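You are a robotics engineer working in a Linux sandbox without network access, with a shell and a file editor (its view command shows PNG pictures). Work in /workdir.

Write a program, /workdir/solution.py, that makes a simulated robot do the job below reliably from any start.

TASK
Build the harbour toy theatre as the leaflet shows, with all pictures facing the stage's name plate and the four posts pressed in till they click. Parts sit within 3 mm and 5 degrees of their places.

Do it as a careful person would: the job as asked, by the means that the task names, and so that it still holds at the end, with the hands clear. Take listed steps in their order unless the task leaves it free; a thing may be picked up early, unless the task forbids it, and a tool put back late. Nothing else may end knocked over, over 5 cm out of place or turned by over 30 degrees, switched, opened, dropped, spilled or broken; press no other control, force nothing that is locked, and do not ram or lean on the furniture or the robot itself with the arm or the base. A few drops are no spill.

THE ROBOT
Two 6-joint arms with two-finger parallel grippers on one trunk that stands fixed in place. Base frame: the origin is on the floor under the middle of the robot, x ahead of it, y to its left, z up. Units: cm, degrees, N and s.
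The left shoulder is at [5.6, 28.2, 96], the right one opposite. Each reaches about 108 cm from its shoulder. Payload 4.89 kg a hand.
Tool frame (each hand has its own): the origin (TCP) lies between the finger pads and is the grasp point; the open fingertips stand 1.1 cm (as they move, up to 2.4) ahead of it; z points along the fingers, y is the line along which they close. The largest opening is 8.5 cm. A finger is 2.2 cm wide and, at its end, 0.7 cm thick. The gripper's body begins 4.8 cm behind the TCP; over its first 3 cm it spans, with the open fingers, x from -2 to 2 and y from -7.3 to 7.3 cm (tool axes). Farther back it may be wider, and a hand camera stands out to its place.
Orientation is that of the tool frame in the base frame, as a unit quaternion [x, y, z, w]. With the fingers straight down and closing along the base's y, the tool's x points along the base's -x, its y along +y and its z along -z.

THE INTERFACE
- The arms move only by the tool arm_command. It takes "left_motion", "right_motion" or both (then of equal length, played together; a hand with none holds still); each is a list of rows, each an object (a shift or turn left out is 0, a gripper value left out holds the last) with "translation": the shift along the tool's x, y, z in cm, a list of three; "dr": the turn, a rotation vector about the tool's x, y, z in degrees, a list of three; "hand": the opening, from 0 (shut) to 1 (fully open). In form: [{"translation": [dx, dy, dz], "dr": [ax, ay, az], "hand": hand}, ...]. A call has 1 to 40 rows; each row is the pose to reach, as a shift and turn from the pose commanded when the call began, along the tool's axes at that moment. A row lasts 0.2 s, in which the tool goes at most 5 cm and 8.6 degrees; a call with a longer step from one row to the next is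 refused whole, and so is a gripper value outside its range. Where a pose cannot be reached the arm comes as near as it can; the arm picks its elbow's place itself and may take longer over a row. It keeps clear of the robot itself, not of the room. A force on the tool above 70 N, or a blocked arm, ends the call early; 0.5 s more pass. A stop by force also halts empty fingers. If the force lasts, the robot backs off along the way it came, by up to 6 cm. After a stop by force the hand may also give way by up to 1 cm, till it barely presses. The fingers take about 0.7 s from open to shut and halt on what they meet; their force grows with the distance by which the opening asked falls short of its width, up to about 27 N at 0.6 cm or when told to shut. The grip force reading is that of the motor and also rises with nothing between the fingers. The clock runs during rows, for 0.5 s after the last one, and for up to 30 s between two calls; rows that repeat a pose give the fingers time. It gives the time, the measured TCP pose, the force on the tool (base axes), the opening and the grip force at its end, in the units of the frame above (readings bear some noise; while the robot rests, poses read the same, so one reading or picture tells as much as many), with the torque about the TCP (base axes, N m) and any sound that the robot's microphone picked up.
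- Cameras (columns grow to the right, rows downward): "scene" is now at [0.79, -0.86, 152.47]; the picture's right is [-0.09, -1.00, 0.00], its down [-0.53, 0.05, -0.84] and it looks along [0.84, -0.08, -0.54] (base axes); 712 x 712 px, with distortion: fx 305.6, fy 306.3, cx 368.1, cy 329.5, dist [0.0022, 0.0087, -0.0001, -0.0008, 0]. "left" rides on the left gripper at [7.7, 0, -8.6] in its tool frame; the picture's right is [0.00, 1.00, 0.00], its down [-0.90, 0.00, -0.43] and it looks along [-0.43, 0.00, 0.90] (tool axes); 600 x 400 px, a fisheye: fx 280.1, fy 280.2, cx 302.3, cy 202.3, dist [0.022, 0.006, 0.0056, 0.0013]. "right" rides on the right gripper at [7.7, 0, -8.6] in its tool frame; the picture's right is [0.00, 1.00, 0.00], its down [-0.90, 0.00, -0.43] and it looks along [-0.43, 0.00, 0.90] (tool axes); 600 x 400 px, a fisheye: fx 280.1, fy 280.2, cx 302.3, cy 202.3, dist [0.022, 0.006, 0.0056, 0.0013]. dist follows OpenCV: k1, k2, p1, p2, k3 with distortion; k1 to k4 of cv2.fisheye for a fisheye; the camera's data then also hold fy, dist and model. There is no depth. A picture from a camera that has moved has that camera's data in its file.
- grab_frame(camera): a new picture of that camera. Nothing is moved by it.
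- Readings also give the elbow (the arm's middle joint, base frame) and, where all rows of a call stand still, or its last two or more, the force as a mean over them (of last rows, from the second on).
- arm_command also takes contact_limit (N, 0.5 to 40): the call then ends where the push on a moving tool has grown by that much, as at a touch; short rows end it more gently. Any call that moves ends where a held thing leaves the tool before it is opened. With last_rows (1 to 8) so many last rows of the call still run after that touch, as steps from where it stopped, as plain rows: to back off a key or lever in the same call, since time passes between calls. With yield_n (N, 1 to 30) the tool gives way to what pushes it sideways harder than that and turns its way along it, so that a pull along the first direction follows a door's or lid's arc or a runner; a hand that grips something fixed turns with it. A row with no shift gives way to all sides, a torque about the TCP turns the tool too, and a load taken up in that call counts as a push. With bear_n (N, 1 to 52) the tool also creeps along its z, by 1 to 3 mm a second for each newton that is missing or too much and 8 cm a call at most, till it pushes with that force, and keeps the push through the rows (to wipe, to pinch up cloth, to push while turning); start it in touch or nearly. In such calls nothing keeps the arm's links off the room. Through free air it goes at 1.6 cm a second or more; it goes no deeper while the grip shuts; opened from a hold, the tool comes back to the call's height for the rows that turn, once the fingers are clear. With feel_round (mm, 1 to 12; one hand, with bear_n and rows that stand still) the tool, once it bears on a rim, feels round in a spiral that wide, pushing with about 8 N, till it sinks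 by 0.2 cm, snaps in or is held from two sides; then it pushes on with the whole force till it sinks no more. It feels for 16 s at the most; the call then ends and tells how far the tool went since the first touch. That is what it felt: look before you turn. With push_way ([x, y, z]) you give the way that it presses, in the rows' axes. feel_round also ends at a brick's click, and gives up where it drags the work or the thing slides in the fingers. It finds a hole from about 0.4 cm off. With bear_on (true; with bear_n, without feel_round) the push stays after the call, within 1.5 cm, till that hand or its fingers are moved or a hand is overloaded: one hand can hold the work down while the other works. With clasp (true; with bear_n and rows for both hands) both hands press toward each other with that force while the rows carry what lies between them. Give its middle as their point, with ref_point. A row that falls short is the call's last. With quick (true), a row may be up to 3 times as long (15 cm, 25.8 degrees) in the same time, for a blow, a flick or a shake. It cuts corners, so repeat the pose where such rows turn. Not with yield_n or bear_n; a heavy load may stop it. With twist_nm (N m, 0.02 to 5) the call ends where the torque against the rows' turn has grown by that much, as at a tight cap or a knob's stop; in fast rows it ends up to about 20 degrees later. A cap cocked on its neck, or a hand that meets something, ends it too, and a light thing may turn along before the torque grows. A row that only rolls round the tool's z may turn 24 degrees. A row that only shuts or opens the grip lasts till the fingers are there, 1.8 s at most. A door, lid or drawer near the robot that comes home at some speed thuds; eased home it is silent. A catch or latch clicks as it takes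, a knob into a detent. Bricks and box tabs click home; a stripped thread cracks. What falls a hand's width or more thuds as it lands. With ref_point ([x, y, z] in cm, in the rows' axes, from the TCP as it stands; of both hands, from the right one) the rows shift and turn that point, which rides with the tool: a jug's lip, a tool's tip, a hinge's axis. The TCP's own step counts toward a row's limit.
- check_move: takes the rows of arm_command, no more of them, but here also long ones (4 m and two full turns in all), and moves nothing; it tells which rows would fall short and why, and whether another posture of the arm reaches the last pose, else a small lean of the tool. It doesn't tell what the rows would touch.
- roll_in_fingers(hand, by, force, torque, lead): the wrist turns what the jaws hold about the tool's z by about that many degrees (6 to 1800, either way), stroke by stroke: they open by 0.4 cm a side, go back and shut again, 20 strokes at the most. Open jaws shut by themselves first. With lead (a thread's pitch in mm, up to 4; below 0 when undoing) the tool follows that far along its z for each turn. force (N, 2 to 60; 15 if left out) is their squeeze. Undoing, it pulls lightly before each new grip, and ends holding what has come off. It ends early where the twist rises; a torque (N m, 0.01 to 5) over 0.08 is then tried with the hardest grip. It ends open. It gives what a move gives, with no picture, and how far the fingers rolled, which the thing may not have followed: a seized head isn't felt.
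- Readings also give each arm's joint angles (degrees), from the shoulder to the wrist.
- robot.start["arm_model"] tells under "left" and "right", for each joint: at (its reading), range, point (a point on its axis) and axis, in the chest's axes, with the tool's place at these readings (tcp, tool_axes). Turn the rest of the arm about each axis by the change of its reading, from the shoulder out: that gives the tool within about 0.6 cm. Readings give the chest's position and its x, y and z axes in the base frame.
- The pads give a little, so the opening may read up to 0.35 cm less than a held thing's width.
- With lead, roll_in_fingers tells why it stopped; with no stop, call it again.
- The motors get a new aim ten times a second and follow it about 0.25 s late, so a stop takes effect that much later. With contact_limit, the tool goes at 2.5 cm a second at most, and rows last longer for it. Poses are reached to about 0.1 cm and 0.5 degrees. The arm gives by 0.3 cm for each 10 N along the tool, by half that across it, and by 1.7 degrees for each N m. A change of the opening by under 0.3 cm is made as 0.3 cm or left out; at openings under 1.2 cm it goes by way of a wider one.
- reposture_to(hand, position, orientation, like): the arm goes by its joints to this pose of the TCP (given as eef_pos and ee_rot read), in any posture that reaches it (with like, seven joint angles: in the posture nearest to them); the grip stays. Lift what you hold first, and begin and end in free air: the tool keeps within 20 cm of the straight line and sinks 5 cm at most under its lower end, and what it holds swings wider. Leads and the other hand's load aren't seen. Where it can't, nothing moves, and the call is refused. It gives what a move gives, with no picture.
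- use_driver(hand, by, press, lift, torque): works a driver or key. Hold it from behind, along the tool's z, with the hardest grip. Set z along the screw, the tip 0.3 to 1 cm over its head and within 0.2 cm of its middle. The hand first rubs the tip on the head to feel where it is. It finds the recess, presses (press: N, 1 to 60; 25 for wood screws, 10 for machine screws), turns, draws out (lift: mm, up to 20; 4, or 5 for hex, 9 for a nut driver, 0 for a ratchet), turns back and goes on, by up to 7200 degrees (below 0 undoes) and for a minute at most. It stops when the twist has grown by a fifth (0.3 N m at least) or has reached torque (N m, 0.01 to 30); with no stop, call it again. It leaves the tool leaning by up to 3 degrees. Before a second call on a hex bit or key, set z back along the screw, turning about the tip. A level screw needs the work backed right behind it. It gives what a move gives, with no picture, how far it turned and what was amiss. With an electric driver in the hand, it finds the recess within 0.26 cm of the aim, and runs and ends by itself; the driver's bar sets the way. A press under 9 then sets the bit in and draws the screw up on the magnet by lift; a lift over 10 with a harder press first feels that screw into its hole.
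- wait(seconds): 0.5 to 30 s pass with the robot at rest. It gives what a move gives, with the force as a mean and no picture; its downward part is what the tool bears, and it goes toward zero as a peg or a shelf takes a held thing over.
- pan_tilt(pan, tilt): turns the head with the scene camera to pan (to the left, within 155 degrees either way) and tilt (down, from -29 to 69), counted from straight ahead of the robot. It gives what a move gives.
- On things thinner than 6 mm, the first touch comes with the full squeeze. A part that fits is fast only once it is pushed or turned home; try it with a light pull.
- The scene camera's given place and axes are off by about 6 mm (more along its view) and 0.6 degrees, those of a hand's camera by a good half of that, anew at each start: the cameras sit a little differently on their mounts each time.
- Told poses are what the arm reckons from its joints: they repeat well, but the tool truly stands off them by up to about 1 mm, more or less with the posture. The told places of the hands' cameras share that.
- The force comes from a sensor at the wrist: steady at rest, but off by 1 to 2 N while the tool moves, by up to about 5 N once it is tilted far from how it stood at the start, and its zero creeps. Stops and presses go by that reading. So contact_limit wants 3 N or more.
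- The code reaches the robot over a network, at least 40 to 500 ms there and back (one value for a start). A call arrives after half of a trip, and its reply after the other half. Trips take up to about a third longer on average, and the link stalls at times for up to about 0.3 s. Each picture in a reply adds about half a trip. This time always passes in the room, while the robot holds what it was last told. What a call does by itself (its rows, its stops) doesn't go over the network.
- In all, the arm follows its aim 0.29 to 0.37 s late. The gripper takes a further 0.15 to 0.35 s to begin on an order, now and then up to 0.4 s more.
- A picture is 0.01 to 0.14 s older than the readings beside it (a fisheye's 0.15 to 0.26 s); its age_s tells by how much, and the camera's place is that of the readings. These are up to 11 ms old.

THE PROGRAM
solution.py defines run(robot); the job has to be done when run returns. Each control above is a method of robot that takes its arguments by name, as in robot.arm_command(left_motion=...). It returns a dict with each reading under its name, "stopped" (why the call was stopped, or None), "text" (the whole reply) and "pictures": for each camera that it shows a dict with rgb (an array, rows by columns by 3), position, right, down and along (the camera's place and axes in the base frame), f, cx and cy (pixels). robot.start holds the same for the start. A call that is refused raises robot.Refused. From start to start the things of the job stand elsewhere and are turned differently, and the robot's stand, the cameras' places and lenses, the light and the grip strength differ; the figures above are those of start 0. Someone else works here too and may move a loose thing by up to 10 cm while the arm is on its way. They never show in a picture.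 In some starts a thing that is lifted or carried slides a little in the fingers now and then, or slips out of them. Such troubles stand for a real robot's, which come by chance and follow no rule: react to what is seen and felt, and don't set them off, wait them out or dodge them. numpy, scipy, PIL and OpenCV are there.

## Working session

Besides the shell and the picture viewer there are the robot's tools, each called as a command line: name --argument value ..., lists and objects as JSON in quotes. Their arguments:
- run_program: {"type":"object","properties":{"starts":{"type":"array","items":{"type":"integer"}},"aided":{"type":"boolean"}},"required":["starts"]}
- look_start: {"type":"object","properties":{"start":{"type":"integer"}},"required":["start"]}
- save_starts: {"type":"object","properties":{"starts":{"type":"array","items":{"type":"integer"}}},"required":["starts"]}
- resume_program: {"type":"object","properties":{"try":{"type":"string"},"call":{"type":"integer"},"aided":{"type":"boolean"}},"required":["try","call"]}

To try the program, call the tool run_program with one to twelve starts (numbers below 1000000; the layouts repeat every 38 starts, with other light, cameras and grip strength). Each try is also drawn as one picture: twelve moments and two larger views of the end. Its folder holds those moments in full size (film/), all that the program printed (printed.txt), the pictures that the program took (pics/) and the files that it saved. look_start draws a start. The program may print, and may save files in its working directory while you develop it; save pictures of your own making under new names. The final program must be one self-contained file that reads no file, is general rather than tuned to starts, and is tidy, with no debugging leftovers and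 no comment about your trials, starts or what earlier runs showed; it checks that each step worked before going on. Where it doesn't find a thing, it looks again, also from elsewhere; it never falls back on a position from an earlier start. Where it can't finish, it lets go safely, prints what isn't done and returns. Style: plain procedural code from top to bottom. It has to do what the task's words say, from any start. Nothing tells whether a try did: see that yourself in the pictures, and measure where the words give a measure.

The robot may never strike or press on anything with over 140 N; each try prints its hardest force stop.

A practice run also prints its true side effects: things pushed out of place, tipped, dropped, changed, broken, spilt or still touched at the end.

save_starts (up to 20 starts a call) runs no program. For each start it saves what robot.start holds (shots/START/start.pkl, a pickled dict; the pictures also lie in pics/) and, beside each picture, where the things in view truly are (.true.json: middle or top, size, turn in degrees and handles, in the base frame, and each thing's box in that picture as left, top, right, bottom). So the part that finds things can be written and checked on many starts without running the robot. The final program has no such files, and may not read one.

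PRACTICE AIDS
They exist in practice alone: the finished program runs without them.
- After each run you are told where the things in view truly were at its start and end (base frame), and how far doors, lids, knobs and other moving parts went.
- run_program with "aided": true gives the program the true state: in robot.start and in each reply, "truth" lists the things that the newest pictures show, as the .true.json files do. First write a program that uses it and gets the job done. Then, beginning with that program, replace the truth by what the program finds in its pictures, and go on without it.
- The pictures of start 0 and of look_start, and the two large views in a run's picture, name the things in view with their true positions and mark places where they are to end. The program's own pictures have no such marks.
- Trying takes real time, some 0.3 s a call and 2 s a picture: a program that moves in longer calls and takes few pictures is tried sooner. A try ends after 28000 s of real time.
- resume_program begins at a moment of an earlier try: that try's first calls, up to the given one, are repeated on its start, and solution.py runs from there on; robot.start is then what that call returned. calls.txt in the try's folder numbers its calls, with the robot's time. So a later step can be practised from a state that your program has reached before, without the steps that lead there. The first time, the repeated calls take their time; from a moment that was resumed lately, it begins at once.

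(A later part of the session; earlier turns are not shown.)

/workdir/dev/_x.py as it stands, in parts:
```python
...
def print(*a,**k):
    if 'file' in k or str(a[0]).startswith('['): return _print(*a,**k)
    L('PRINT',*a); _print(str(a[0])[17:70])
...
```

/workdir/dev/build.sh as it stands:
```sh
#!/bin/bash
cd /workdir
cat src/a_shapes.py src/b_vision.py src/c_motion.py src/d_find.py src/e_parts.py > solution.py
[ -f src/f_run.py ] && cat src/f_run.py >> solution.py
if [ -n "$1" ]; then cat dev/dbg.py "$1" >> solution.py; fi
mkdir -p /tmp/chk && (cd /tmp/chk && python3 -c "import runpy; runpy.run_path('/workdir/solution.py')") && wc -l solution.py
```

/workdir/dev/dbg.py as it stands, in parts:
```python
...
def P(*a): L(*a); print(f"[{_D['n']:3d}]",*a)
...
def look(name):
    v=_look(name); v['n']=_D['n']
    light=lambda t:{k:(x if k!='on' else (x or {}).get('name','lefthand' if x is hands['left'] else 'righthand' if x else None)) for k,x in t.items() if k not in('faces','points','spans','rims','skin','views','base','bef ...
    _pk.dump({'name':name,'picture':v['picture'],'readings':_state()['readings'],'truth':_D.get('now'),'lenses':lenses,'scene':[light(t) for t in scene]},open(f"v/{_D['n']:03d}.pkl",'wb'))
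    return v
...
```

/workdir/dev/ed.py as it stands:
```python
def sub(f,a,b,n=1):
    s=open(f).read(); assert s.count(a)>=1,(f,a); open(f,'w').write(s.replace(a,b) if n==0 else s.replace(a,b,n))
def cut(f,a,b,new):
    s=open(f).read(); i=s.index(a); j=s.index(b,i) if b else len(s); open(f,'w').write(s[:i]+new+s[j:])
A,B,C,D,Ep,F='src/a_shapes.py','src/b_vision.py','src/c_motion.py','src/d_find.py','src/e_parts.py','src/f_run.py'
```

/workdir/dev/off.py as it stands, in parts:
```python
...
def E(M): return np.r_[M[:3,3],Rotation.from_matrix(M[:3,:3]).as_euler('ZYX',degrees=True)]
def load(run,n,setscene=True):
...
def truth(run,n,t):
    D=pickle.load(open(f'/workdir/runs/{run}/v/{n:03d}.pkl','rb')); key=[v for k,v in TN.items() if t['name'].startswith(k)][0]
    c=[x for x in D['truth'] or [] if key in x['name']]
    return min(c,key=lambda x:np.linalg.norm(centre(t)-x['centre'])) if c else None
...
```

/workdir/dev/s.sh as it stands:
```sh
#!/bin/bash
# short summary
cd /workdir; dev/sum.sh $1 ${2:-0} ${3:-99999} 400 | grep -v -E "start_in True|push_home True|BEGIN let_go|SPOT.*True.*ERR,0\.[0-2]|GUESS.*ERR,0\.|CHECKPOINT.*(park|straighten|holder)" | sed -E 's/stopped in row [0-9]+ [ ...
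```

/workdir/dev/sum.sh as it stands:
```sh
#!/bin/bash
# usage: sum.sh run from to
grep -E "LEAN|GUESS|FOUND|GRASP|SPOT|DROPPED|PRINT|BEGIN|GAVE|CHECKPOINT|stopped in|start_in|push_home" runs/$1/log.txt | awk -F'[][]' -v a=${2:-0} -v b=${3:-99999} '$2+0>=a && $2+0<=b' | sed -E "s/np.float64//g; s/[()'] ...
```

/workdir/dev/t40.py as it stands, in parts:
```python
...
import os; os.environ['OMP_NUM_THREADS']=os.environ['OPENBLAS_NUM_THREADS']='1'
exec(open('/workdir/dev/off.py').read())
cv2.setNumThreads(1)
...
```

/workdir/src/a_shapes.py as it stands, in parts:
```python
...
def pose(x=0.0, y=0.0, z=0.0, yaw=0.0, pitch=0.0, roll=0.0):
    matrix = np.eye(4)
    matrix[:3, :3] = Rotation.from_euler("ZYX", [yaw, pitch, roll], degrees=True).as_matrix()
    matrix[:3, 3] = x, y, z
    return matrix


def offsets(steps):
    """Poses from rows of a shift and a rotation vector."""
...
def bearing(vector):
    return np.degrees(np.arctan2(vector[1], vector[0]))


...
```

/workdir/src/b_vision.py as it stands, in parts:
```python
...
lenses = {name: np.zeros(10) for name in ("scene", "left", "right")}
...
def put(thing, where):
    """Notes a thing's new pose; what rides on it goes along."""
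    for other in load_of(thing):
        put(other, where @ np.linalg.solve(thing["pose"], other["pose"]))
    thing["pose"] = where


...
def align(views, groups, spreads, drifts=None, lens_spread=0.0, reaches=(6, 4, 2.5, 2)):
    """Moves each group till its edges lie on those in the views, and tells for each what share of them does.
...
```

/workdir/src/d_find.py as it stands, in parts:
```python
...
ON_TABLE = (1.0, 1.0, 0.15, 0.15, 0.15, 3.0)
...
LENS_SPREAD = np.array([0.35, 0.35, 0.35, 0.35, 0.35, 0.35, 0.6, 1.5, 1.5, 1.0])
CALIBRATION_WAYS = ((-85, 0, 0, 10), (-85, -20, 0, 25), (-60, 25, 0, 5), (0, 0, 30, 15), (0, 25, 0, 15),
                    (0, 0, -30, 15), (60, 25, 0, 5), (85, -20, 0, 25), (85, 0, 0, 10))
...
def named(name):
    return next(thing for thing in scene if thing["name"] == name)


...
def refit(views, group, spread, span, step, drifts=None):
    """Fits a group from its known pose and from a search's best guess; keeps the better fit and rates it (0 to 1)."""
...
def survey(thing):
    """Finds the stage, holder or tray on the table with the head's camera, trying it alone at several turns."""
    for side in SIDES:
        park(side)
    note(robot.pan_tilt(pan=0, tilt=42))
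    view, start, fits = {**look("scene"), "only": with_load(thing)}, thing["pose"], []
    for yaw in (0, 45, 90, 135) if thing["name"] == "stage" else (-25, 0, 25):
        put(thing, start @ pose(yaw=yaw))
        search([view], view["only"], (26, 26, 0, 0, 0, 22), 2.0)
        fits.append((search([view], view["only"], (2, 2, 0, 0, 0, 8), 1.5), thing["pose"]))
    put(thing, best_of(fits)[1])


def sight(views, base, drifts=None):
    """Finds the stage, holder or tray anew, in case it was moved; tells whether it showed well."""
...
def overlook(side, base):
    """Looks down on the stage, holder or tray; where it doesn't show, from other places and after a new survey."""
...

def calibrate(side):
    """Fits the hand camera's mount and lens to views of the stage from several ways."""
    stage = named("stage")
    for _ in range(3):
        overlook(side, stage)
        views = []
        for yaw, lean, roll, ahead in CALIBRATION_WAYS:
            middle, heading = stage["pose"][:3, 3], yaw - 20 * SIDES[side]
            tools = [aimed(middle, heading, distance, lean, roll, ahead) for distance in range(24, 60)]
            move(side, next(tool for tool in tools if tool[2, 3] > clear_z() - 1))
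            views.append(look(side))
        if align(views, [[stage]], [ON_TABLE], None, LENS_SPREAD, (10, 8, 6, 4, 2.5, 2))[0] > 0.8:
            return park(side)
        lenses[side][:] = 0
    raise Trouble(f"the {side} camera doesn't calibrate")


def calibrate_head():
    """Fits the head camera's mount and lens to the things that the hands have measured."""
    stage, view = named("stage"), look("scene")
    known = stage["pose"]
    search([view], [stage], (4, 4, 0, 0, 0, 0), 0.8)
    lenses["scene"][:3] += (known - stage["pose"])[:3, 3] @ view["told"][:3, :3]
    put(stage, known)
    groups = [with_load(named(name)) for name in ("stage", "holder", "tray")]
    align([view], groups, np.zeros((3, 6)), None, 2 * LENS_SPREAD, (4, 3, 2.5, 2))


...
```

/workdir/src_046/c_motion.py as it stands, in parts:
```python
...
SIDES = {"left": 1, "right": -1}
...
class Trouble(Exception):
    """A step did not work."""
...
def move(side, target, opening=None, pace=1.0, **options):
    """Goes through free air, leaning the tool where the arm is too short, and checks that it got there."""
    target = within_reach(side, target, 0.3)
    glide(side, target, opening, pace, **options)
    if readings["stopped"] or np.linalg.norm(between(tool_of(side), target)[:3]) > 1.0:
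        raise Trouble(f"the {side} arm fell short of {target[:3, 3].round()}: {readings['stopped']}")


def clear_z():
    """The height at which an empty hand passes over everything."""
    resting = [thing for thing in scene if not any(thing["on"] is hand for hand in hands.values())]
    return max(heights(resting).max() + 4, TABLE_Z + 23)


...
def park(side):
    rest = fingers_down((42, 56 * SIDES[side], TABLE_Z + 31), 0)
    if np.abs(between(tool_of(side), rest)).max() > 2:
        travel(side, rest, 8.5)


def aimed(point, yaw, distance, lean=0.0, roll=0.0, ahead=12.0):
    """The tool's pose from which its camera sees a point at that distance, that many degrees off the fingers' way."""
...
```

run_program --starts '[111,112,114,125]' --aided true

```text
start 111: the program ran to its end; ended at 2520 s after 729 calls; force stops 0; side effects: theatre post1 on the floor; picture: runs/047_start111/film.png
truly, at the start (base frame, cm): toy theatre stage middle [77.0, -2.8, 75.0], turned 102.0 degrees; low wave flat middle [79.8, 26.8, 76.8], turned -100.0 degrees; sailing boat flat middle [86.7, 25.5, 80.5], turned -100.0 degrees; high wave flat middle [76.3, 27.4, 78.0], turned -100.0 degrees; harbour houses flat middle [83.2, 26.2, 79.9], turned -100.0 degrees; lighthouse hill flat middle [90.1, 24.9, 81.7], turned -100.0 degrees; night sky flat middle [93.5, 24.3, 82.4], turned -100.0 degrees; blue side rail middle [82.7, -34.3, 74.8], turned -95.0 degrees; blue side rail middle [86.9, -35.5, 74.8], turned -89.0 degrees; plain back beam middle [91.9, -33.5, 74.8], turned -90.0 degrees; sunburst front beam middle [96.9, -33.5, 76.6], turned -90.0 degrees; red theatre post middle [76.5, -24.5, 83.7], turned -90.0 degrees; red theatre post middle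 [76.5, -30.5, 83.7], turned -90.0 degrees; red theatre post middle [76.5, -36.5, 83.7], turned -90.0 degrees; red theatre post middle [76.5, -42.5, 83.7], turned -90.0 degrees; scenery holder middle [84.9, 25.8, 74.9], turned -100.0 degrees
truly, at the end (base frame, cm): toy theatre stage middle [64.9, -3.1, 75.0], turned 101.0 degrees; low wave flat middle [70.0, -2.1, 77.0], turned 102.0 degrees; sailing boat flat middle [68.0, -2.4, 80.7], turned 101.0 degrees; high wave flat middle [65.9, -2.9, 78.2], turned 102.0 degrees; harbour houses flat middle [63.9, -3.3, 80.1], turned 101.0 degrees; lighthouse hill flat middle [61.8, -3.7, 81.9], turned 101.0 degrees; night sky flat middle [59.7, -4.1, 82.6], turned 102.0 degrees; blue side rail middle [82.7, -34.3, 74.8], turned -95.0 degrees; blue side rail middle [86.9, -35.5, 74.8], turned -89.0 degrees; plain back beam middle [91.9, -33.5, 74.8], turned -90.0 degrees; sunburst front beam middle [96.9, -33.5, 76.6], turned -90.0 degrees; red theatre post middle [57.1, 6.1, 84.1], turned -134.0 degrees; red theatre post middle [-5.5, -43.8, 0.8], turned -73.0 degrees; red theatre post middle [76.5, -36.5, 83.7], turned -90.0 degrees; red theatre post middle [76.5, -42.5, 83.7], turned -90.0 degrees
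low wave: the left arm fell short of [69. 33. 91.]: t
sailing boat: the left arm fell short of [ 75.  30. 1
high wave: the left arm fell short of [64. 26. 96.]: 
harbour houses: the left arm fell short of [71. 26. 9
lighthouse hill: the left arm fell short of [ 79.  33
night sky: the left arm fell short of [ 60.  -4. 107.
post 1: the right arm fell short of [ 57.   6. 112.]:
post 2: the right arm fell short of [ 68.   8. 112.]:
post 2: it lies where the fingers can't get at it.
post 2: it lies where the fingers can't get at it.
post 2: the post 2 isn't to be found.
post 2: it lies where the fingers can't get at it.
post 2: it lies where the fingers can't get at it.
[728] GAVE UP the post 2 can't be set in its place
[729] DONE

start 112: the program ran to its end; ended at 2725 s after 819 calls; force stops 0; side effects: theatre post2 on the floor; picture: runs/047_start112/film.png
truly, at the start (base frame, cm): toy theatre stage middle [84.4, -0.4, 75.0], turned 149.0 degrees; low wave flat middle [80.0, 24.7, 76.8], turned -87.0 degrees; sailing boat flat middle [87.0, 25.1, 80.5], turned -87.0 degrees; high wave flat middle [76.5, 24.5, 78.0], turned -87.0 degrees; harbour houses flat middle [83.5, 24.9, 79.9], turned -87.0 degrees; lighthouse hill flat middle [90.4, 25.4, 81.7], turned -87.0 degrees; night sky flat middle [93.9, 25.6, 82.4], turned -87.0 degrees; blue side rail middle [81.9, -31.5, 74.8], turned -91.0 degrees; blue side rail middle [86.9, -35.5, 74.8], turned -89.0 degrees; plain back beam middle [91.9, -33.5, 74.8], turned -90.0 degrees; sunburst front beam middle [96.9, -33.5, 76.6], turned -90.0 degrees; red theatre post middle [76.5, -24.5, 83.7], turned -90.0 degrees; red theatre post middle [76.5, -30.5, 83.7], turned -90.0 degrees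; red theatre post middle [76.5, -36.5, 83.7], turned -90.0 degrees; red theatre post middle [76.5, -42.5, 83.7], turned -90.0 degrees; theatre frame tray middle [86.5, -33.5, 74.8], turned -90.0 degrees
truly, at the end (base frame, cm): toy theatre stage middle [64.0, -2.6, 75.0], turned 150.0 degrees; low wave flat middle [66.6, 1.9, 77.0], turned 150.0 degrees; sailing boat flat middle [65.6, 0.1, 80.7], turned 150.0 degrees; high wave flat middle [64.6, -1.7, 78.2], turned 150.0 degrees; harbour houses flat middle [63.5, -3.5, 80.1], turned 150.0 degrees; lighthouse hill flat middle [62.4, -5.3, 81.9], turned 150.0 degrees; night sky flat middle [61.4, -7.2, 82.6], turned 150.0 degrees; blue side rail middle [81.9, -31.5, 74.8], turned -91.0 degrees; blue side rail middle [86.9, -35.5, 74.8], turned -89.0 degrees; plain back beam middle [91.9, -33.5, 74.8], turned -90.0 degrees; sunburst front beam middle [96.9, -33.5, 76.6], turned -90.0 degrees; red theatre post middle [57.9, 7.7, 84.1], turned -153.0 degrees; red theatre post middle [52.0, -2.3, 84.1], turned -30.0 degrees; red theatre post middle [31.4, -23.8, 0.8], turned 26.0 degrees; red theatre post middle [76.5, -42.5, 83.7], turned -90.0 degrees
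low wave: the left arm fell short of [71. -1. 91.]: t
sailing boat: the left arm fell short of [ 75.  27. 1
high wave: the left arm fell short of [65. 21. 86.]: 
harbour houses: the left arm fell short of [72. 22. 8
lighthouse hill: the left arm fell short of [78. 31. 
night sky: the left arm fell short of [ 82.  25. 107.
post 1: the right arm fell short of [ 58.   8. 112.]:
post 2: the right arm fell short of [ 76. -30. 112.]:
post 3: the right arm fell short of [ 76.  -3. 112.]:
post 3: the post 3 isn't to be found.
post 3: the post 3 isn't to be found.
post 3: it lies where the fingers can't get at it.
post 3: it lies where the fingers can't get at it.
post 3: it lies where the fingers can't get at it.
[818] GAVE UP the post 3 can't be set in its place
[819] DONE

start 114: the program ran to its end; ended at 2512 s after 758 calls; force stops 0; side effects: none; picture: runs/047_start114/film.png
truly, at the start (base frame, cm): toy theatre stage middle [79.5, 1.3, 75.0], turned 172.0 degrees; low wave flat middle [80.9, 27.5, 76.8], turned -74.0 degrees; sailing boat flat middle [87.6, 29.4, 80.5], turned -74.0 degrees; high wave flat middle [77.5, 26.5, 78.0], turned -74.0 degrees; harbour houses flat middle [84.2, 28.5, 79.9], turned -74.0 degrees; lighthouse hill flat middle [91.0, 30.4, 81.7], turned -74.0 degrees; night sky flat middle [94.3, 31.4, 82.4], turned -74.0 degrees; blue side rail middle [81.9, -31.5, 74.8], turned -91.0 degrees; blue side rail middle [86.9, -35.5, 74.8], turned -89.0 degrees; plain back beam middle [91.9, -33.5, 74.8], turned -90.0 degrees; sunburst front beam middle [96.9, -33.5, 76.6], turned -90.0 degrees; red theatre post middle [76.5, -24.5, 83.7], turned -90.0 degrees; red theatre post middle [76.5, -30.5, 83.7], turned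 -90.0 degrees; red theatre post middle [76.5, -36.5, 83.7], turned -90.0 degrees; red theatre post middle [76.5, -42.5, 83.7], turned -90.0 degrees
truly, at the end (base frame, cm): toy theatre stage middle [64.5, -2.8, 75.0], turned 171.0 degrees; low wave flat middle [65.3, 2.4, 77.0], turned 171.0 degrees; sailing boat flat middle [65.0, 0.3, 80.7], turned 171.0 degrees; high wave flat middle [64.7, -1.7, 78.2], turned 171.0 degrees; harbour houses flat middle [64.3, -3.8, 80.1], turned 171.0 degrees; lighthouse hill flat middle [64.0, -5.9, 81.9], turned 171.0 degrees; night sky flat middle [63.8, -8.0, 82.6], turned 171.0 degrees; blue side rail middle [80.9, -28.5, 74.8], turned -83.0 degrees; blue side rail middle [86.5, -29.7, 74.8], turned -87.0 degrees; plain back beam middle [88.0, -33.1, 75.7], turned -94.0 degrees; sunburst front beam middle [90.0, -33.2, 76.6], turned -95.0 degrees; red theatre post middle [55.0, 4.6, 84.1], turned 3.0 degrees; red theatre post middle [53.3, -6.9, 84.1], turned -9.0 degrees; red theatre post middle [75.8, 1.4, 84.1], turned 176.0 degrees; red theatre post middle [70.8, -30.9, 75.2], turned -180.0 degrees
low wave: the left arm fell short of [70.  2. 91.]: t
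sailing boat: the left arm fell short of [ 87.  32. 1
high wave: the left arm fell short of [67. 20. 86.]: 
harbour houses: the left arm fell short of [73. 23. 9
lighthouse hill: the left arm fell short of [ 78.  33
night sky: the left arm fell short of [ 83.  28. 107.
post 1: the right arm fell short of [ 77. -24. 112.]:
post 2: the right arm fell short of [ 77. -30. 112.]:
post 3: the right arm fell short of [ 76. -36. 112.]:
post 4: it isn't where it was seen.
post 4: the tray isn't to be found.
post 4: the tray isn't to be found.
post 4: the post 4 isn't to be found.
post 4: the post 4 isn't to be found.
post 4: the fingers met something above the post 4.
[754] GAVE UP the post 4 can't be set in its place
[758] DONE

start 125: the program ran to its end; ended at 212 s after 93 calls; force stops 0; side effects: none; picture: runs/047_start125/film.png
truly, at the start (base frame, cm): toy theatre stage middle [87.4, 2.4, 75.0], turned -94.0 degrees; low wave flat middle [79.8, 29.8, 76.8], turned -79.0 degrees; sailing boat flat middle [86.7, 31.1, 80.5], turned -79.0 degrees; high wave flat middle [76.4, 29.1, 78.0], turned -79.0 degrees; harbour houses flat middle [83.2, 30.5, 79.9], turned -79.0 degrees; lighthouse hill flat middle [90.1, 31.8, 81.7], turned -79.0 degrees; night sky flat middle [93.6, 32.5, 82.4], turned -79.0 degrees; blue side rail middle [82.2, -26.9, 74.8], turned -94.0 degrees; blue side rail middle [86.8, -26.2, 74.8], turned -94.0 degrees; plain back beam middle [92.1, -29.4, 74.8], turned -93.0 degrees; sunburst front beam middle [97.1, -29.6, 76.6], turned -93.0 degrees; red theatre post middle [77.1, -19.7, 83.7], turned -93.0 degrees; red theatre post middle [76.9, -25.7, 83.7], turned -93.0 degrees; red theatre post middle [76.6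, -31.7, 83.7], turned -93.0 degrees; red theatre post middle [76.3, -37.7, 83.7], turned -93.0 degrees; scenery holder middle [85.0, 30.8, 74.9], turned -79.0 degrees
truly, at the end (base frame, cm): toy theatre stage middle [65.1, -2.3, 75.0], turned -96.0 degrees; low wave flat middle [79.8, 29.8, 76.8], turned -79.0 degrees; sailing boat flat middle [86.7, 31.1, 80.5], turned -79.0 degrees; high wave flat middle [76.4, 29.1, 78.0], turned -79.0 degrees; harbour houses flat middle [83.2, 30.5, 79.9], turned -79.0 degrees; lighthouse hill flat middle [90.1, 31.8, 81.7], turned -79.0 degrees; night sky flat middle [93.6, 32.5, 82.4], turned -79.0 degrees; blue side rail middle [82.2, -26.9, 74.8], turned -94.0 degrees; blue side rail middle [86.8, -26.2, 74.8], turned -94.0 degrees; plain back beam middle [92.1, -29.4, 74.8], turned -93.0 degrees; sunburst front beam middle [97.1, -29.6, 76.6], turned -93.0 degrees; red theatre post middle [77.1, -19.7, 83.7], turned -93.0 degrees; red theatre post middle [76.9, -25.7, 83.7], turned -93.0 degrees; red theatre post middle [76.6, -31.7, 83.7], turned -93.0 degrees; red theatre post middle [76.3, -37.7, 83.7], turned -93.0 degrees; theatre frame tray middle [86.7, -29.1, 74.8], turned -93.0 degrees
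[ 93] Trouble("the left camera doesn't calibrate")
```

```bash
cd /workdir; dev/build.sh; grep -E "align \(\[[0-9]+, [0-9]+, [0-9]+, |REFIT" runs/047_start125/log.txt | cut -c1-220; ls runs/047_start125/v | tr '\n' ' '; echo; grep -hE "align \(\[([0-9]+, ){8}" runs/0[34]*/log.txt | sed -E 's/.*\(\[([0-9.]+) *\]\)\)$/\1/' | tr '\n' ' '; echo; dev/s.sh 047_start114 | tail -48 | cut -c1-170
```

```text
1963 solution.py
[ 10] refit ('REFIT', 'tray', 0.67, [10])
[ 10] refit ('REFIT', 'tray', 0.7, [10])
[ 10] refit ('REFIT', 'tray', 0.69, [10])
[ 10] refit ('REFIT', 'tray', 0.69, [10])
[ 10] refit ('REFIT', 'tray', 0.7, [10])
[ 10] refit ('REFIT', 'tray', 0.72, [10])
[ 10] refit ('REFIT', 'rail 1', 0.88, [10])
[ 10] refit ('REFIT', 'tray', 0.72, [10])
[ 10] refit ('REFIT', 'rail 2', 0.81, [10])
[ 10] refit ('REFIT', 'tray', 0.78, [10])
[ 10] refit ('REFIT', 'plain beam', 0.61, [10])
[ 10] refit ('REFIT', 'tray', 0.78, [10])
[ 10] refit ('REFIT', 'sunburst beam', 0.5, [10])
[ 13] refit ('REFIT', 'holder', 0.67, [13])
[ 15] refit ('REFIT', 'stage', 0.81, [15])
[ 18] refit ('REFIT', 'stage', 0.84, [18])
[ 24] refit ('REFIT', 'stage', 0.9, [24])
[ 27] refit ('REFIT', 'stage', 0.87, [27])
[ 33] refit ('REFIT', 'stage', 0.89, [33])
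[ 35] refit ('REFIT', 'stage', 0.9, [35])
[ 53] align ([37, 39, 41, 43, 45, 47, 49, 51, 53], [('stage', ([63.85, -3.36, 75.5 , 83.42,  0.05,  0.65]))], ([0.48]))
[ 55] refit ('REFIT', 'stage', 0.89, [55])
[ 73] align ([57, 59, 61, 63, 65, 67, 69, 71, 73], [('stage', ([63.86, -3.34, 75.46, 83.48,  0.08,  0.57]))], ([0.46]))
[ 75] refit ('REFIT', 'stage', 0.89, [75])
[ 93] align ([77, 79, 81, 83, 85, 87, 89, 91, 93], [('stage', ([63.83, -3.43, 75.41, 83.4 , -0.  ,  0.66]))], ([0.47]))
004.pkl 006.pkl 008.pkl 010.pkl 013.pkl 015.pkl 018.pkl 024.pkl 027.pkl 033.pkl 035.pkl 037.pkl 039.pkl 041.pkl 043.pkl 045.pkl 047.pkl 049.pkl 051.pkl 053.pkl 055.pkl 057.pkl 059.pkl 061.pkl 063.pkl 065.pkl 067.pkl 069.pkl 071.pkl 073.pkl 075.pkl 077.pkl 079.pkl 081.pkl 083.pkl 085.pkl 087.pkl 089.pkl 091.pkl 093.pkl 
0.97 0.96 0.97 0.96 0.95 0.97 0.9 0.92 0.95 0.93 0.95 0.93 0.97 0.98 0.94 0.93 0.95 0.98 0.96 0.96 0.98 0.97 0.96 0.92 0.98 0.96 0.96 0.97 0.99 0.97 0.95 0.92 0.96 0.98 0.48 0.46 0.47 
[492] GRASP,post 1,right,[0.,0.,14.3,180.,0.,180. ],1.6,3.0,tool,[73.22,-25.07,88.89,90.63,-2.49,165.78]
[519] CHECKPOINT 10_install 
[532] DROPPED post 2 [76.53 -30.32 108.85]
[533] PRINT Trouble with the post 2: the right arm fell short of [77. -30. 112.]: the held thing left the tool.
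[543] FOUND,post 2,1.09,0.82,[76.61,-30.45,83.57],[-2.49,-0.01,0.01],[76.5,-30.5,83.7],-90.0,0,ERR,0.18
[566] CHECKPOINT 11_install 
[579] DROPPED post 3 [76.49 -36.44 111.66]
[580] PRINT Trouble with the post 3: the right arm fell short of [76. -36. 112.]: the held thing left the tool.
[584] likely_poses GUESS,post 3,[0.09,0.09,0.09,0.09],[74.8,-36.89,82.81],[-6.37,-11.03,-173.69],[74.5,-37.1,83.9],-86.0,13,ERR,1.15
[590] FOUND,post 3,0.97,0.82,[74.63,-37.04,83.78],[164.35,11.62,-7.09],[74.5,-37.1,83.9],-86.0,13,ERR,0.18
[590] GRASP,post 3,right,[0.,0.,14.3,180.,0.,180. ],1.6,3.0,tool,[73.49,-37.37,88.89,90.84,-3.62,166.9 ]
[617] CHECKPOINT 12_install 
[621] SPOT,post 4,False,[76.56,-42.44,83.61],[-89.81,-0.06,0.07],[76.3,-35.0,75.2],169.0,90,ERR,11.23
[623] SPOT,post 4,False,[76.56,-42.44,83.61],[-89.81,-0.06,0.07],[76.3,-35.0,75.2],169.0,90,ERR,11.23
[625] SPOT,post 4,False,[76.56,-42.44,83.61],[-89.81,-0.06,0.07],[76.3,-35.0,75.2],169.0,90,ERR,11.23
[627] SPOT,post 4,False,[76.56,-42.44,83.61],[-89.81,-0.06,0.07],[76.3,-35.0,75.2],169.0,90,ERR,11.23
[627] PRINT Trouble with the post 4: it isnt where it was seen.
[639] PRINT Trouble with the post 4: the tray isnt to be found.
[651] PRINT Trouble with the post 4: the tray isnt to be found.
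[655] likely_poses GUESS,post 4,[0.02,0.02,0.02,0.01],[76.83,-42.74,83.55],[38.33,-0.77,-2.7 ],[76.3,-35.0,75.2],169.0,90,ERR,11.4
[661] FOUND,post 4,0.06,0.23,[56.27,-50.92,92.55],[71.91,47.54,-112.74],[76.3,-35.0,75.2],169.0,90,ERR,30.91
[661] likely_poses GUESS,post 4,[0.,0.,0.,0.],[104.58,-33.59,94.13],[-8.74,0.,-90. ],[76.3,-35.0,75.2],169.0,90,ERR,34.06
[667] FOUND,post 4,0.0,0.0,[76.56,-42.44,83.61],[-89.81,-0.06,0.07],[76.3,-35.0,75.2],169.0,90,ERR,11.23
[673] FOUND,post 4,-0.05,0.25,[89.3,-40.04,79.46],[63.13,55.98,-50.47],[76.3,-35.0,75.2],169.0,90,ERR,14.58
[679] FOUND,post 4,-0.1,0.21,[90.17,-40.38,79.83],[25.57,49.34,108.58],[76.3,-35.0,75.2],169.0,90,ERR,15.58
[679] PRINT Trouble with the post 4: the post 4 isnt to be found.
[683] likely_poses GUESS,post 4,[0.03,0.02,0.01,0.01],[76.8,-42.62,83.3 ],[63.75,-0.6,-1.15],[76.3,-35.0,75.2],169.0,90,ERR,11.13
[689] FOUND,post 4,0.0,0.0,[53.26,-29.2,102.27],[7.71,-45.25,151.46],[53.3,-6.9,84.1],-9.0,0,ERR,28.77
[689] likely_poses GUESS,post 4,[0.,0.,0.,0.],[91.62,-32.2,101.78],[98.25,0.,180. ],[76.3,-35.0,75.2],169.0,90,ERR,30.81
[696] FOUND,post 4,0.04,0.21,[81.52,-52.57,76.16],[-85.47,-42.32,-97.95],[76.3,-35.0,75.2],169.0,90,ERR,18.36
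[702] FOUND,post 4,0.05,0.25,[88.86,-40.44,79.61],[-1.43,-55.35,162.31],[76.3,-35.0,75.2],169.0,90,ERR,14.38
[708] FOUND,post 4,0.14,0.26,[93.35,-40.82,76.2 ],[-17.05,-49.75,-69.3 ],[76.3,-35.0,75.2],169.0,90,ERR,18.05
[708] PRINT Trouble with the post 4: the post 4 isnt to be found.
[712] likely_poses GUESS,post 4,[0.02,0.02,0.02,0.02],[76.77,-42.63,83.11],[-105.03,-0.46,1.57],[76.3,-35.0,75.2],169.0,90,ERR,11.0
[718] FOUND,post 4,0.61,0.66,[76.35,-34.91,75.13],[-11.,0.12,-90.41],[76.3,-35.0,75.2],169.0,90,ERR,0.13
[718] GRASP,post 4,None
[718] BEGIN nudge
[721] r {contact_limit: 5} [75.47,-35.9,78.32] F [0.1,0.2,1.9] w 0.0 stopped in row 4 right hand: the force on the tool changed by as much as t 2363.3
[727] likely_poses GUESS,post 4,[0.03,0.03,0.02,0.02],[76.59,-38.01,75.48],[175.08,69.67,-100.48],[76.9,-35.2,75.2],170.0,90,ERR,2.84
[733] FOUND,post 4,0.65,0.63,[76.98,-35.11,75.18],[167.02,-87.55,93.09],[76.9,-35.2,75.2],170.0,90,ERR,0.12
[733] GRASP,post 4,None
[733] BEGIN nudge
[736] r {contact_limit: 5} [78.45,-31.62,78.16] F [0.3,0.6,1.6] w 0.0 stopped in row 4 right hand: the force on the tool changed by as much as t 2425.8
[748] FOUND,post 4,0.97,0.66,[70.94,-30.87,75.13],[-0.07,-30.59,-89.68],[70.8,-30.9,75.2],-180.0,90,ERR,0.16
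[748] GRASP,post 4,right,[2.11,-0.,13.62,0.,-60.,0. ],1.6034368716398535,3.0034368716398534,tool,[70.93,-26.51,77.51,90.09,-30.,180. ]
[754] r {contact_limit: 8} [70.87,-26.82,78.16] F [-0.1,0.1,2.4] w 2.99 stopped in row 3 right hand: the force on the tool changed by as much as t 2500.4
[754] PRINT Trouble with the post 4: the fingers met something above the post 4.
[754] GAVE UP the post 4 cant be set in its place
```

```bash
cd /workdir; grep -E "TRUTHMOVE" runs/047_start114/log.txt | awk -F'[][]' '$2>575 && $2<640' | cut -c1-130; awk -F'[][]' '$2>=590 && $2<=603' runs/047_start114/log.txt | grep arm_command | cut -c1-200; cat > dev/t44.py <<'E'
exec(open('/workdir/dev/off.py').read())
run='047_start125'
V=[load(run,n) for n in range(37,54,2)]; st=named('stage'); P=st['pose']; print(E(P),truth(run,53,st)['centre'],lenses['left'])
for v in V:
    put(st,P); r=refit([v],[st],ON_TABLE,(3,3,0,0,0,5),1); print(round(r,2),E(st['pose'])[:4])
put(st,P); print(align(V,[[st]],[ON_TABLE],None,LENS_SPREAD,(10,8,6,4,2.5,2)),lenses['left'],E(st['pose']))
E
python3 dev/t44.py
```

```text
[598] TRUTHMOVE blue side rail [81.5, -31.7, 76.2] -92.0 3 by 1.8
[598] TRUTHMOVE blue side rail [86.5, -35.8, 76.2] -90.0 3 by 1.8
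[598] TRUTHMOVE plain back beam [91.5, -33.8, 75.9] -91.0 3 by 1.5
[598] TRUTHMOVE sunburst front beam [96.5, -33.8, 77.5] -91.0 3 by 1.3
[598] TRUTHMOVE theatre frame tray [86.1, -33.8, 76.0] -91.0 3 by 1.6
[599] TRUTHMOVE blue side rail [84.3, -31.5, 76.4] -84.0 6 by 3.1
[599] TRUTHMOVE blue side rail [89.0, -33.0, 76.0] -92.0 6 by 4.1
[599] TRUTHMOVE plain back beam [93.1, -36.2, 75.9] -90.0 12 by 3.8
[599] TRUTHMOVE sunburst front beam [95.4, -36.0, 77.3] -91.0 6 by 2.8
[599] TRUTHMOVE red theatre post [74.1, -37.2, 106.5] -85.0 14 by 20.9
[599] TRUTHMOVE theatre frame tray [82.7, -37.9, 76.8] -91.0 6 by 5.7
[600] TRUTHMOVE blue side rail [84.8, -31.6, 74.8] -83.0 0 by 2.3
[600] TRUTHMOVE blue side rail [90.4, -32.9, 74.8] -87.0 0 by 2.4
[600] TRUTHMOVE plain back beam [91.8, -36.3, 75.7] -95.0 18 by 1.9
[600] TRUTHMOVE sunburst front beam [93.8, -36.4, 76.6] -95.0 0 by 2.4
[600] TRUTHMOVE red theatre post [75.0, -18.0, 106.0] 45.0 7 by 19.9
[600] TRUTHMOVE red theatre post [76.3, -35.0, 75.2] 169.0 90 by 14.7
[600] TRUTHMOVE theatre frame tray [82.4, -38.1, 74.8] -90.0 0 by 2.6
[601] TRUTHMOVE red theatre post [75.8, 1.5, 106.4] 176.0 1 by 20.1
[605] TRUTHMOVE red theatre post [75.8, 1.3, 85.8] 175.0 0 by 20.7
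[591] arm_command r {} [71.42, -37.94, 98.08] F [-0.28, 0.04, 0.72] w 2.99    t 1860.9
[593] arm_command r {'contact_limit': 10} [71.72, -37.95, 96.46] F [-0.28, 0.56, 0.71] w 2.99    t 1863.6
[595] arm_command r {'contact_limit': 10} [71.82, -37.77, 95.96] F [-0.91, 0.25, 1.01] w 2.99    t 1866.1
[596] arm_command r {'contact_limit': 8} [73.5, -37.42, 88.96] F [0.21, 0.5, 0.77] w 2.99    t 1870.1
[597] arm_command r {} [73.48, -37.42, 88.97] F [-0.3, 0.37, 0.89] w 1.61    t 1872.6
[598] arm_command r {} [73.06, -37.5, 90.81] F [-0.35, 0.61, -3.74] w 1.61    HELD [ 0.  -0.  -0.1] tilt 13 t 1874.2
[599] arm_command r {} [72.88, -37.52, 111.57] F [-0.39, 0.46, -3.14] w 1.61    HELD [  1.1   3.  -20.6] tilt 80 t 1877.0
[600] arm_command r {} [74.41, -18.08, 111.27] F [-0.51, 0.23, 0.31] w 1.61  heard: thud, thud  HELD [-0.1 -0.1 -0.2] tilt 7 t 1883.4
[601] arm_command r {} [75.73, 1.48, 111.7] F [-0.55, -0.11, -0.17] w 1.61    HELD [-0.   0.  -0.2] tilt 1 t 1889.9
[602] arm_command l {} [77.69, 20.11, 100.28] F [-1.55, 0.68, 0.12] w 8.53    HELD [-0.   0.  -0.2] tilt 1 t 1895.4
[64.08 -2.62 75.75 83.38  0.07  0.21] [65.1, -2.3, 75.0] [0. 0. 0. 0. 0. 0. 0. 0. 0. 0.]
0.89 [64.51 -1.55 75.85 83.47]
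0.89 [64.47 -1.51 76.01 83.62]
0.88 [64.28 -1.98 75.59 83.19]
0.86 [64.22 -2.73 75.4  83.83]
0.86 [64.24 -2.94 75.59 83.32]
0.89 [64.21 -2.88 76.28 83.29]
0.86 [65.15 -3.27 75.59 83.41]
0.89 [65.6  -3.33 76.06 83.66]
0.89 [65.56 -3.32 75.87 83.49]
[0.48] [-0.34  0.01  0.46  0.35 -0.18  0.09 -0.75  0.11  0.27  1.08] [63.85 -3.36 75.5  83.42  0.05  0.65]
```

```bash
cd /workdir; python3 - <<'E'
exec(open('/workdir/dev/ed.py').read())
cut(D,'def calibrate(side):','def calibrate_head(','''def fit_lens(views, stage):
    """Fits a hand's camera to its views of the stage, first by a plain shift; tells what share of the edges fits."""
    known, found = stage["pose"], []
    for view in views:
        put(stage, known)
        refit([view], [stage], ON_TABLE, (3, 3, 0, 0, 0, 5), 1.0)
        found += list(stage["pose"][:2, 3])
    slopes = np.concatenate([np.c_[np.eye(2), -view["told"][:2, :2]] for view in views])
    x, y, *shift = np.linalg.lstsq(slopes, found, rcond=None)[0]
    lenses[views[0]["name"]][:2] += shift
    put(stage, pose(x, y, stage["z"], bearing(known[:, 0])))
    shares = [align(views, [[stage]], [ON_TABLE], None, LENS_SPREAD, (10, 8, 6, 4, 2.5, 2))[0] for _ in range(2)]
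    return shares[-1]


def calibrate(side):
    """Fits the hand camera's mount and lens to views of the stage from several ways."""
    stage = named("stage")
    for _ in range(3):
        overlook(side, stage)
        views = []
        for yaw, lean, roll, ahead in CALIBRATION_WAYS:
            middle, heading = stage["pose"][:3, 3], yaw - 20 * SIDES[side]
            tools = [aimed(middle, heading, distance, lean, roll, ahead) for distance in range(24, 60)]
            move(side, next(tool for tool in tools if tool[2, 3] > clear_z() - 1))
            views.append(look(side))
        if fit_lens(views, stage) > 0.8:
            return
        lenses[side][:] = 0
    raise Trouble(f"the {side} camera doesn't calibrate")


''')
sub(F,'''    for side in SIDES:
        calibrate(side)
''','''    for side, name in (("left", "holder"), ("right", "tray")):
        calibrate(side)
        overlook(side, named(name))
        park(side)
''')
E
cat > dev/t45.py <<'E'
import os; os.environ['OMP_NUM_THREADS']=os.environ['OPENBLAS_NUM_THREADS']='1'
exec(open('/workdir/dev/off.py').read())
import multiprocessing as mp
S=[]
for f in sorted(glob.glob('/workdir/runs/04[4-9]*/log.txt')):
    run=f.split('/')[-2]; got=[eval(m) for m in re.findall(r'align \((\[(?:\d+, ){8}\d+\])',open(f).read())][:1 if '125' in run else 2]
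    if run[:3]=='047' and '125' not in run: continue
    S+=[(run,g) for g in got]
def one(a):
    run,ns=a; out=f'{run[4:]}'; R=np.random.default_rng(ns[0]+len(run))
    for k in range(4):
        V=[load(run,n) for n in ns]; st=named('stage'); nm=V[0]['name']; T=np.array(truth(run,ns[-1],st)['centre'])+(0,0,1)
        if k>1:
            d=offsets(R.normal(size=6)*(.4,.4,.4,.7,.7,.7))
            for v in V: v['told']=v['told']@d
            sight([V[4]],st)
        r=fit_lens(V,st) if k else align(V,[[st]],[ON_TABLE],None,LENS_SPREAD,(10,8,6,4,2.5,2))[0]
        out+=f" | {r:.2f} {st['pose'][:3,3]-T}"
        if k==1: Ls=lenses[nm].copy()
    return out+f' {Ls.round(1)}'
with mp.get_context('fork').Pool(2) as P:
    for l in P.imap(one,S): print(l,flush=True)
E
time python3 dev/t45.py
```

```text
start109 | 0.94 [-0.02 -0.05 -0.05] | 0.94 [-0.02 -0.05 -0.05] | 0.94 [-0.02 -0.05 -0.05] | 0.94 [-0.02 -0.05 -0.05] [ 0.3 -0.3  0.  -0.4  0.  -0.1  0.7  0.1  1.7 -0.4]
start109 | 0.93 [-0.05 -0.05 -0.12] | 0.93 [-0.05 -0.05 -0.12] | 0.93 [-0.05 -0.05 -0.12] | 0.93 [-0.05 -0.05 -0.12] [-0.1  0.2  0.1 -0.3  0.  -0.1  0.9  0.2  1.8 -0.3]
start85 | 0.95 [-0.14  0.02 -0.08] | 0.95 [-0.14  0.02 -0.08] | 0.95 [-0.14  0.02 -0.08] | 0.95 [-0.14  0.02 -0.08] [-0.1  0.3  0.1 -0.3 -0.1 -0.1  1.4  0.3  1.6 -0.9]
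start85 | 0.98 [ 0.02 -0.   -0.15] | 0.98 [ 0.02 -0.   -0.15] | 0.98 [ 0.02 -0.   -0.15] | 0.98 [ 0.02 -0.   -0.15] [ 0.   0.4 -1.  -0.3  0.2 -0.1  1.5  0.1  2.7 -0.1]
start93 | 0.96 [ 0.01  0.07 -0.06] | 0.96 [ 0.01  0.07 -0.06] | 0.96 [ 0.01  0.07 -0.06] | 0.96 [ 0.01  0.07 -0.06] [-0.  -0.1  0.3 -0.5 -0.2  0.2  0.1 -0.2  2.2 -0.5]
start93 | 0.96 [ 0.14  0.17 -0.21] | 0.96 [ 0.14  0.17 -0.21] | 0.96 [ 0.14  0.17 -0.21] | 0.96 [ 0.14  0.17 -0.21] [ 0.1 -0.   0.3 -0.5  0.2  0.4  0.4 -0.5  2.5 -0.5]
start111 | 0.98 [-0.02 -0.04 -0.09] | 0.98 [-0.02 -0.04 -0.09] | 0.98 [-0.02 -0.04 -0.09] | 0.98 [-0.02 -0.04 -0.09] [-0.2  0.3 -0.2 -0.4  0.4 -0.1  1.5  0.5  2.7 -0.3]
start111 | 0.97 [ 0.04 -0.07 -0.09] | 0.97 [ 0.04 -0.07 -0.09] | 0.97 [ 0.04 -0.07 -0.09] | 0.97 [ 0.04 -0.07 -0.09] [-0.1  0.3 -0.6 -0.3  0.6 -0.2  0.6  0.1  1.2 -0.3]
start112 | 0.96 [ 0.07 -0.03 -0.14] | 0.96 [ 0.07 -0.02 -0.14] | 0.96 [ 0.07 -0.02 -0.14] | 0.96 [ 0.07 -0.02 -0.14] [-0.1  0.1  0.2 -0.4  0.1 -0.2  0.4 -1.6  2.6 -0.8]
start112 | 0.92 [ 0.03  0.01 -0.17] | 0.92 [ 0.03  0.01 -0.17] | 0.92 [ 0.03  0.01 -0.17] | 0.92 [ 0.03  0.01 -0.17] [-0.2 -0.1 -0.7  0.   0.5  0.   0.7 -1.1  0.4 -0.6]
start113 | 0.98 [-0.07 -0.06 -0.1 ] | 0.98 [-0.07 -0.06 -0.11] | 0.98 [-0.07 -0.06 -0.11] | 0.98 [-0.07 -0.06 -0.11] [-0.2 -0.2 -0.1 -0.4 -0.2 -0.2  0.9 -0.7  3.3 -0.3]
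start113 | 0.96 [-0.06 -0.12 -0.16] | 0.96 [-0.06 -0.12 -0.16] | 0.96 [-0.06 -0.12 -0.17] | 0.96 [-0.06 -0.12 -0.17] [-0.2  0.  -0.5 -0.1  0.2 -0.2  0.8 -1.6  2.2 -0.5]
start114 | 0.96 [ 0.09  0.05 -0.1 ] | 0.96 [ 0.09  0.05 -0.1 ] | 0.96 [ 0.09  0.05 -0.1 ] | 0.96 [ 0.09  0.05 -0.1 ] [ 0.2  0.2 -0.4 -0.8  0.1  0.1  0.7  0.3  3.8 -0.2]
start114 | 0.97 [ 0.05  0.12 -0.16] | 0.98 [ 0.05  0.12 -0.16] | 0.98 [ 0.05  0.12 -0.16] | 0.98 [ 0.05  0.12 -0.16] [ 0.  -0.1 -0.4 -0.8 -0.1 -0.2  1.1 -1.4  3.8 -0.2]
start125 | 0.48 [-1.25 -1.06 -0.5 ] | 0.97 [ 0.01 -0.07 -0.11] | 0.97 [ 0.01 -0.07 -0.11] | 0.97 [ 0.01 -0.07 -0.11] [ 0.5  0.4 -0.3 -0.7  0.5 -0.2  1.4 -0.9  1.7 -0.2]
real	3m10.991s
user	5m53.808s
sys	0m1.953s
```

```bash
cd /workdir; dev/s.sh 047_start111 | sed -n '/DROPPED post 2/,$p' | grep -v GUESS | head -14 | cut -c1-150; dev/s.sh 047_start112 | sed -n '/DROPPED post 3/,$p' | grep -v GUESS| head -12 | cut -c1-150; grep -h -A3 "DROPPED post [23]" runs/047_start11[12]/log.txt | grep -E "TRUTH|heard" | cut -c1-150; echo; for r in runs/0[2-4]*/log.txt; do grep -hE "DROPPED post|'FOUND', 'post" $r | awk '/DROPPED/{d=$0;next} d{print d, $0; d=""}' ; done | sed -E 's/\[ *[0-9]+\] //g; s/best_fit.*\)\, \(\[/ -> /; s/DROPPED //; s/.ERR.*//' | cut -c1-90
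```

```text
[581] DROPPED post 2 [74.46 -20.86 111.8 ]
[582] PRINT Trouble with the post 2: the right arm fell short of [68. 8. 112.]: the held thing left the tool.
[592] FOUND,post 2,-0.07,0.0,[76.35,-30.43,83.92],[90.09,-0.1,-0.01],[76.5,-36.5,83.7],-90.0,0,ERR,6.07
[598] FOUND,post 2,0.3,0.46,[76.52,-36.51,83.65],[-91.5,-0.43,0.65],[76.5,-36.5,83.7],-90.0,0,ERR,0.05
[604] FOUND,post 2,0.33,0.43,[76.58,-42.65,83.63],[-103.75,0.29,0.11],[76.5,-42.5,83.7],-90.0,0,ERR,0.18
[610] FOUND,post 2,-0.03,0.18,[62.3,-23.59,83.41],[-124.48,-26.19,26.24],[76.5,-36.5,83.7],-90.0,0,ERR,19.19
[616] FOUND,post 2,0.29,0.43,[76.57,-42.61,83.59],[-97.29,-0.15,0.15],[76.5,-42.5,83.7],-90.0,0,ERR,0.17
[616] GRASP,post 2,None
[616] BEGIN nudge
[616] PRINT Trouble with the post 2: it lies where the fingers cant get at it.
[626] FOUND,post 2,0.08,0.31,[80.5,-18.72,82.26],[-88.6,31.79,-83.39],[76.5,-36.5,83.7],-90.0,0,ERR,18.28
[632] FOUND,post 2,0.27,0.36,[76.6,-42.64,83.91],[-90.02,0.01,-0.01],[76.5,-42.5,83.7],-90.0,0,ERR,0.27
[638] FOUND,post 2,0.31,0.43,[76.59,-42.6,83.57],[95.94,-0.05,0.04],[76.5,-42.5,83.7],-90.0,0,ERR,0.19
[644] FOUND,post 2,0.35,0.45,[76.58,-42.63,83.58],[-41.21,-0.13,0.12],[76.5,-42.5,83.7],-90.0,0,ERR,0.19
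[685] DROPPED post 3 [76.34 -32.37 111.75]
[686] PRINT Trouble with the post 3: the right arm fell short of [76. -3. 112.]: the held thing left the tool.
[696] FOUND,post 3,-0.07,0.0,[76.21,-36.22,83.97],[-89.83,-0.05,0.08],[76.5,-42.5,83.7],-90.0,0,ERR,6.29
[702] FOUND,post 3,0.0,0.0,[65.38,-2.24,75. ],[-145.83,0.,90. ],[57.9,7.7,84.1],-153.0,0,ERR,15.42
[708] FOUND,post 3,-0.16,0.05,[61.24,-37.09,80.32],[-63.57,-40.88,-162.24],[76.5,-42.5,83.7],-90.0,0,ERR,16.54
[714] FOUND,post 3,0.0,0.23,[76.6,-38.75,98.35],[68.49,-21.28,0.8 ],[76.5,-42.5,83.7],-90.0,0,ERR,15.12
[714] PRINT Trouble with the post 3: the post 3 isnt to be found.
[725] FOUND,post 3,0.25,0.17,[111.04,-37.73,106.27],[3.65,-54.24,-79.03],[76.5,-42.5,83.7],-90.0,0,ERR,41.54
[731] FOUND,post 3,0.16,0.38,[75.56,-40.45,83.76],[98.11,-0.5,-179.53],[76.5,-42.5,83.7],-90.0,0,ERR,2.25
[737] FOUND,post 3,-0.17,0.0,[64.27,-36.23,80.9 ],[-4.1,-13.88,135.19],[76.5,-42.5,83.7],-90.0,0,ERR,14.03
[744] FOUND,post 3,0.05,0.05,[117.27,-44.82,106.63],[0.61,-25.27,89.42],[76.5,-42.5,83.7],-90.0,0,ERR,46.84
[744] PRINT Trouble with the post 3: the post 3 isnt to be found.
[582] TRUTHMOVE red theatre post [15.7, -36.5, 11.7] -65.0 24 by 87.3
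[582] arm_command r {} [74.43, -20.8, 111.82] F [0.88, -0.4, -0.47] w 0.0  heard: thud  HELD [ 15.8   1.3 -23.1] tilt 0 t 1778.2
[686] TRUTHMOVE red theatre post [42.4, -27.5, 70.5] 81.0 81 by 25.4

post 3 [ 76.56 -36.57 110.56]  -> 66.4, -36.8, 75.5], -88.0, 96, 
post 1 [ 76.65 -24.52 110.8 ]  -> 76.5, -24.5, 83.7], -93.0, 0, 
post 3 [ 76.63 -36.45 107.8 ]  -> 85.7, -36.7, 76.2], -91.0, 91, 
post 1 [ 75.02 -23.42 110.69]  -> 75.1, -23.5, 83.7], -89.0, 0, 
post 2 [ 68.8  -22.7  110.74]  -> 61.5, -31.5, 74.8], -74.0, 90, 
post 3 [ 76.72 -35.22 110.68]  -> 76.8, -35.4, 83.7], -123.0, 0, 
post 4 [ 75.76 -16.76 110.91]  -> 74.1, -15.5, 76.6], -162.0, 88, 
post 1 [ 81.58 -29.44 109.95]  -> 81.5, -29.5, 83.7], -119.0, 0, 
post 2 [ 80.74 -30.45 110.77]  -> 81.5, -41.5, 83.7], -90.0, 0, 
post 1 [ 76.55 -24.31 111.86]  -> 76.5, -36.5, 83.7], -90.0, 0, 
post 2 [ 76.42 -30.55 105.5 ]  -> 76.5, -30.5, 83.7], -90.0, 0, 
post 3 [ 75.43 -34.9  111.72]  -> 67.9, 8.8, 84.1], -73.0, 0, 
post 4 [ 76.39 -42.43 111.92]  -> 84.2, -42.8, 76.3], -94.0, 91, 
post 1 [ 76.33 -29.43 110.91]  -> 76.5, -29.5, 83.7], -92.0, 0, 
post 2 [ 76.4  -35.35 108.77]  -> 76.5, -41.5, 83.7], -90.0, 0, 
post 3 [ 76.21 -41.33 111.7 ]  -> 77.6, -40.6, 83.6], -178.0, 12, 
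post 4 [ 74.82 -38.55 111.8 ]  -> 47.0, -30.4, 74.8], 168.0, 90, 
post 1 [ 68.91 -12.72 111.68]  -> 89.8, -11.7, 75.4], -177.0, 95, 
post 2 [ 74.46 -20.86 111.8 ]  -> 76.5, -36.5, 83.7], -90.0, 0, 
post 1 [ 67.15  -8.29 111.87]  -> 69.0, -21.0, 75.6], -91.0, 97, 
post 2 [ 76.4  -30.17 111.79]  -> 76.5, -30.5, 83.7], -90.0, 0, 
post 3 [ 76.34 -32.37 111.75]  -> 76.5, -42.5, 83.7], -90.0, 0, 
post 1 [ 76.46 -24.18 111.68]  -> 74.4, -24.9, 83.8], -79.0, 14, 
post 2 [ 76.53 -30.32 108.85]  -> 76.5, -30.5, 83.7], -90.0, 0, 
post 3 [ 76.49 -36.44 111.66]  -> 74.5, -37.1, 83.9], -86.0, 13, 
```

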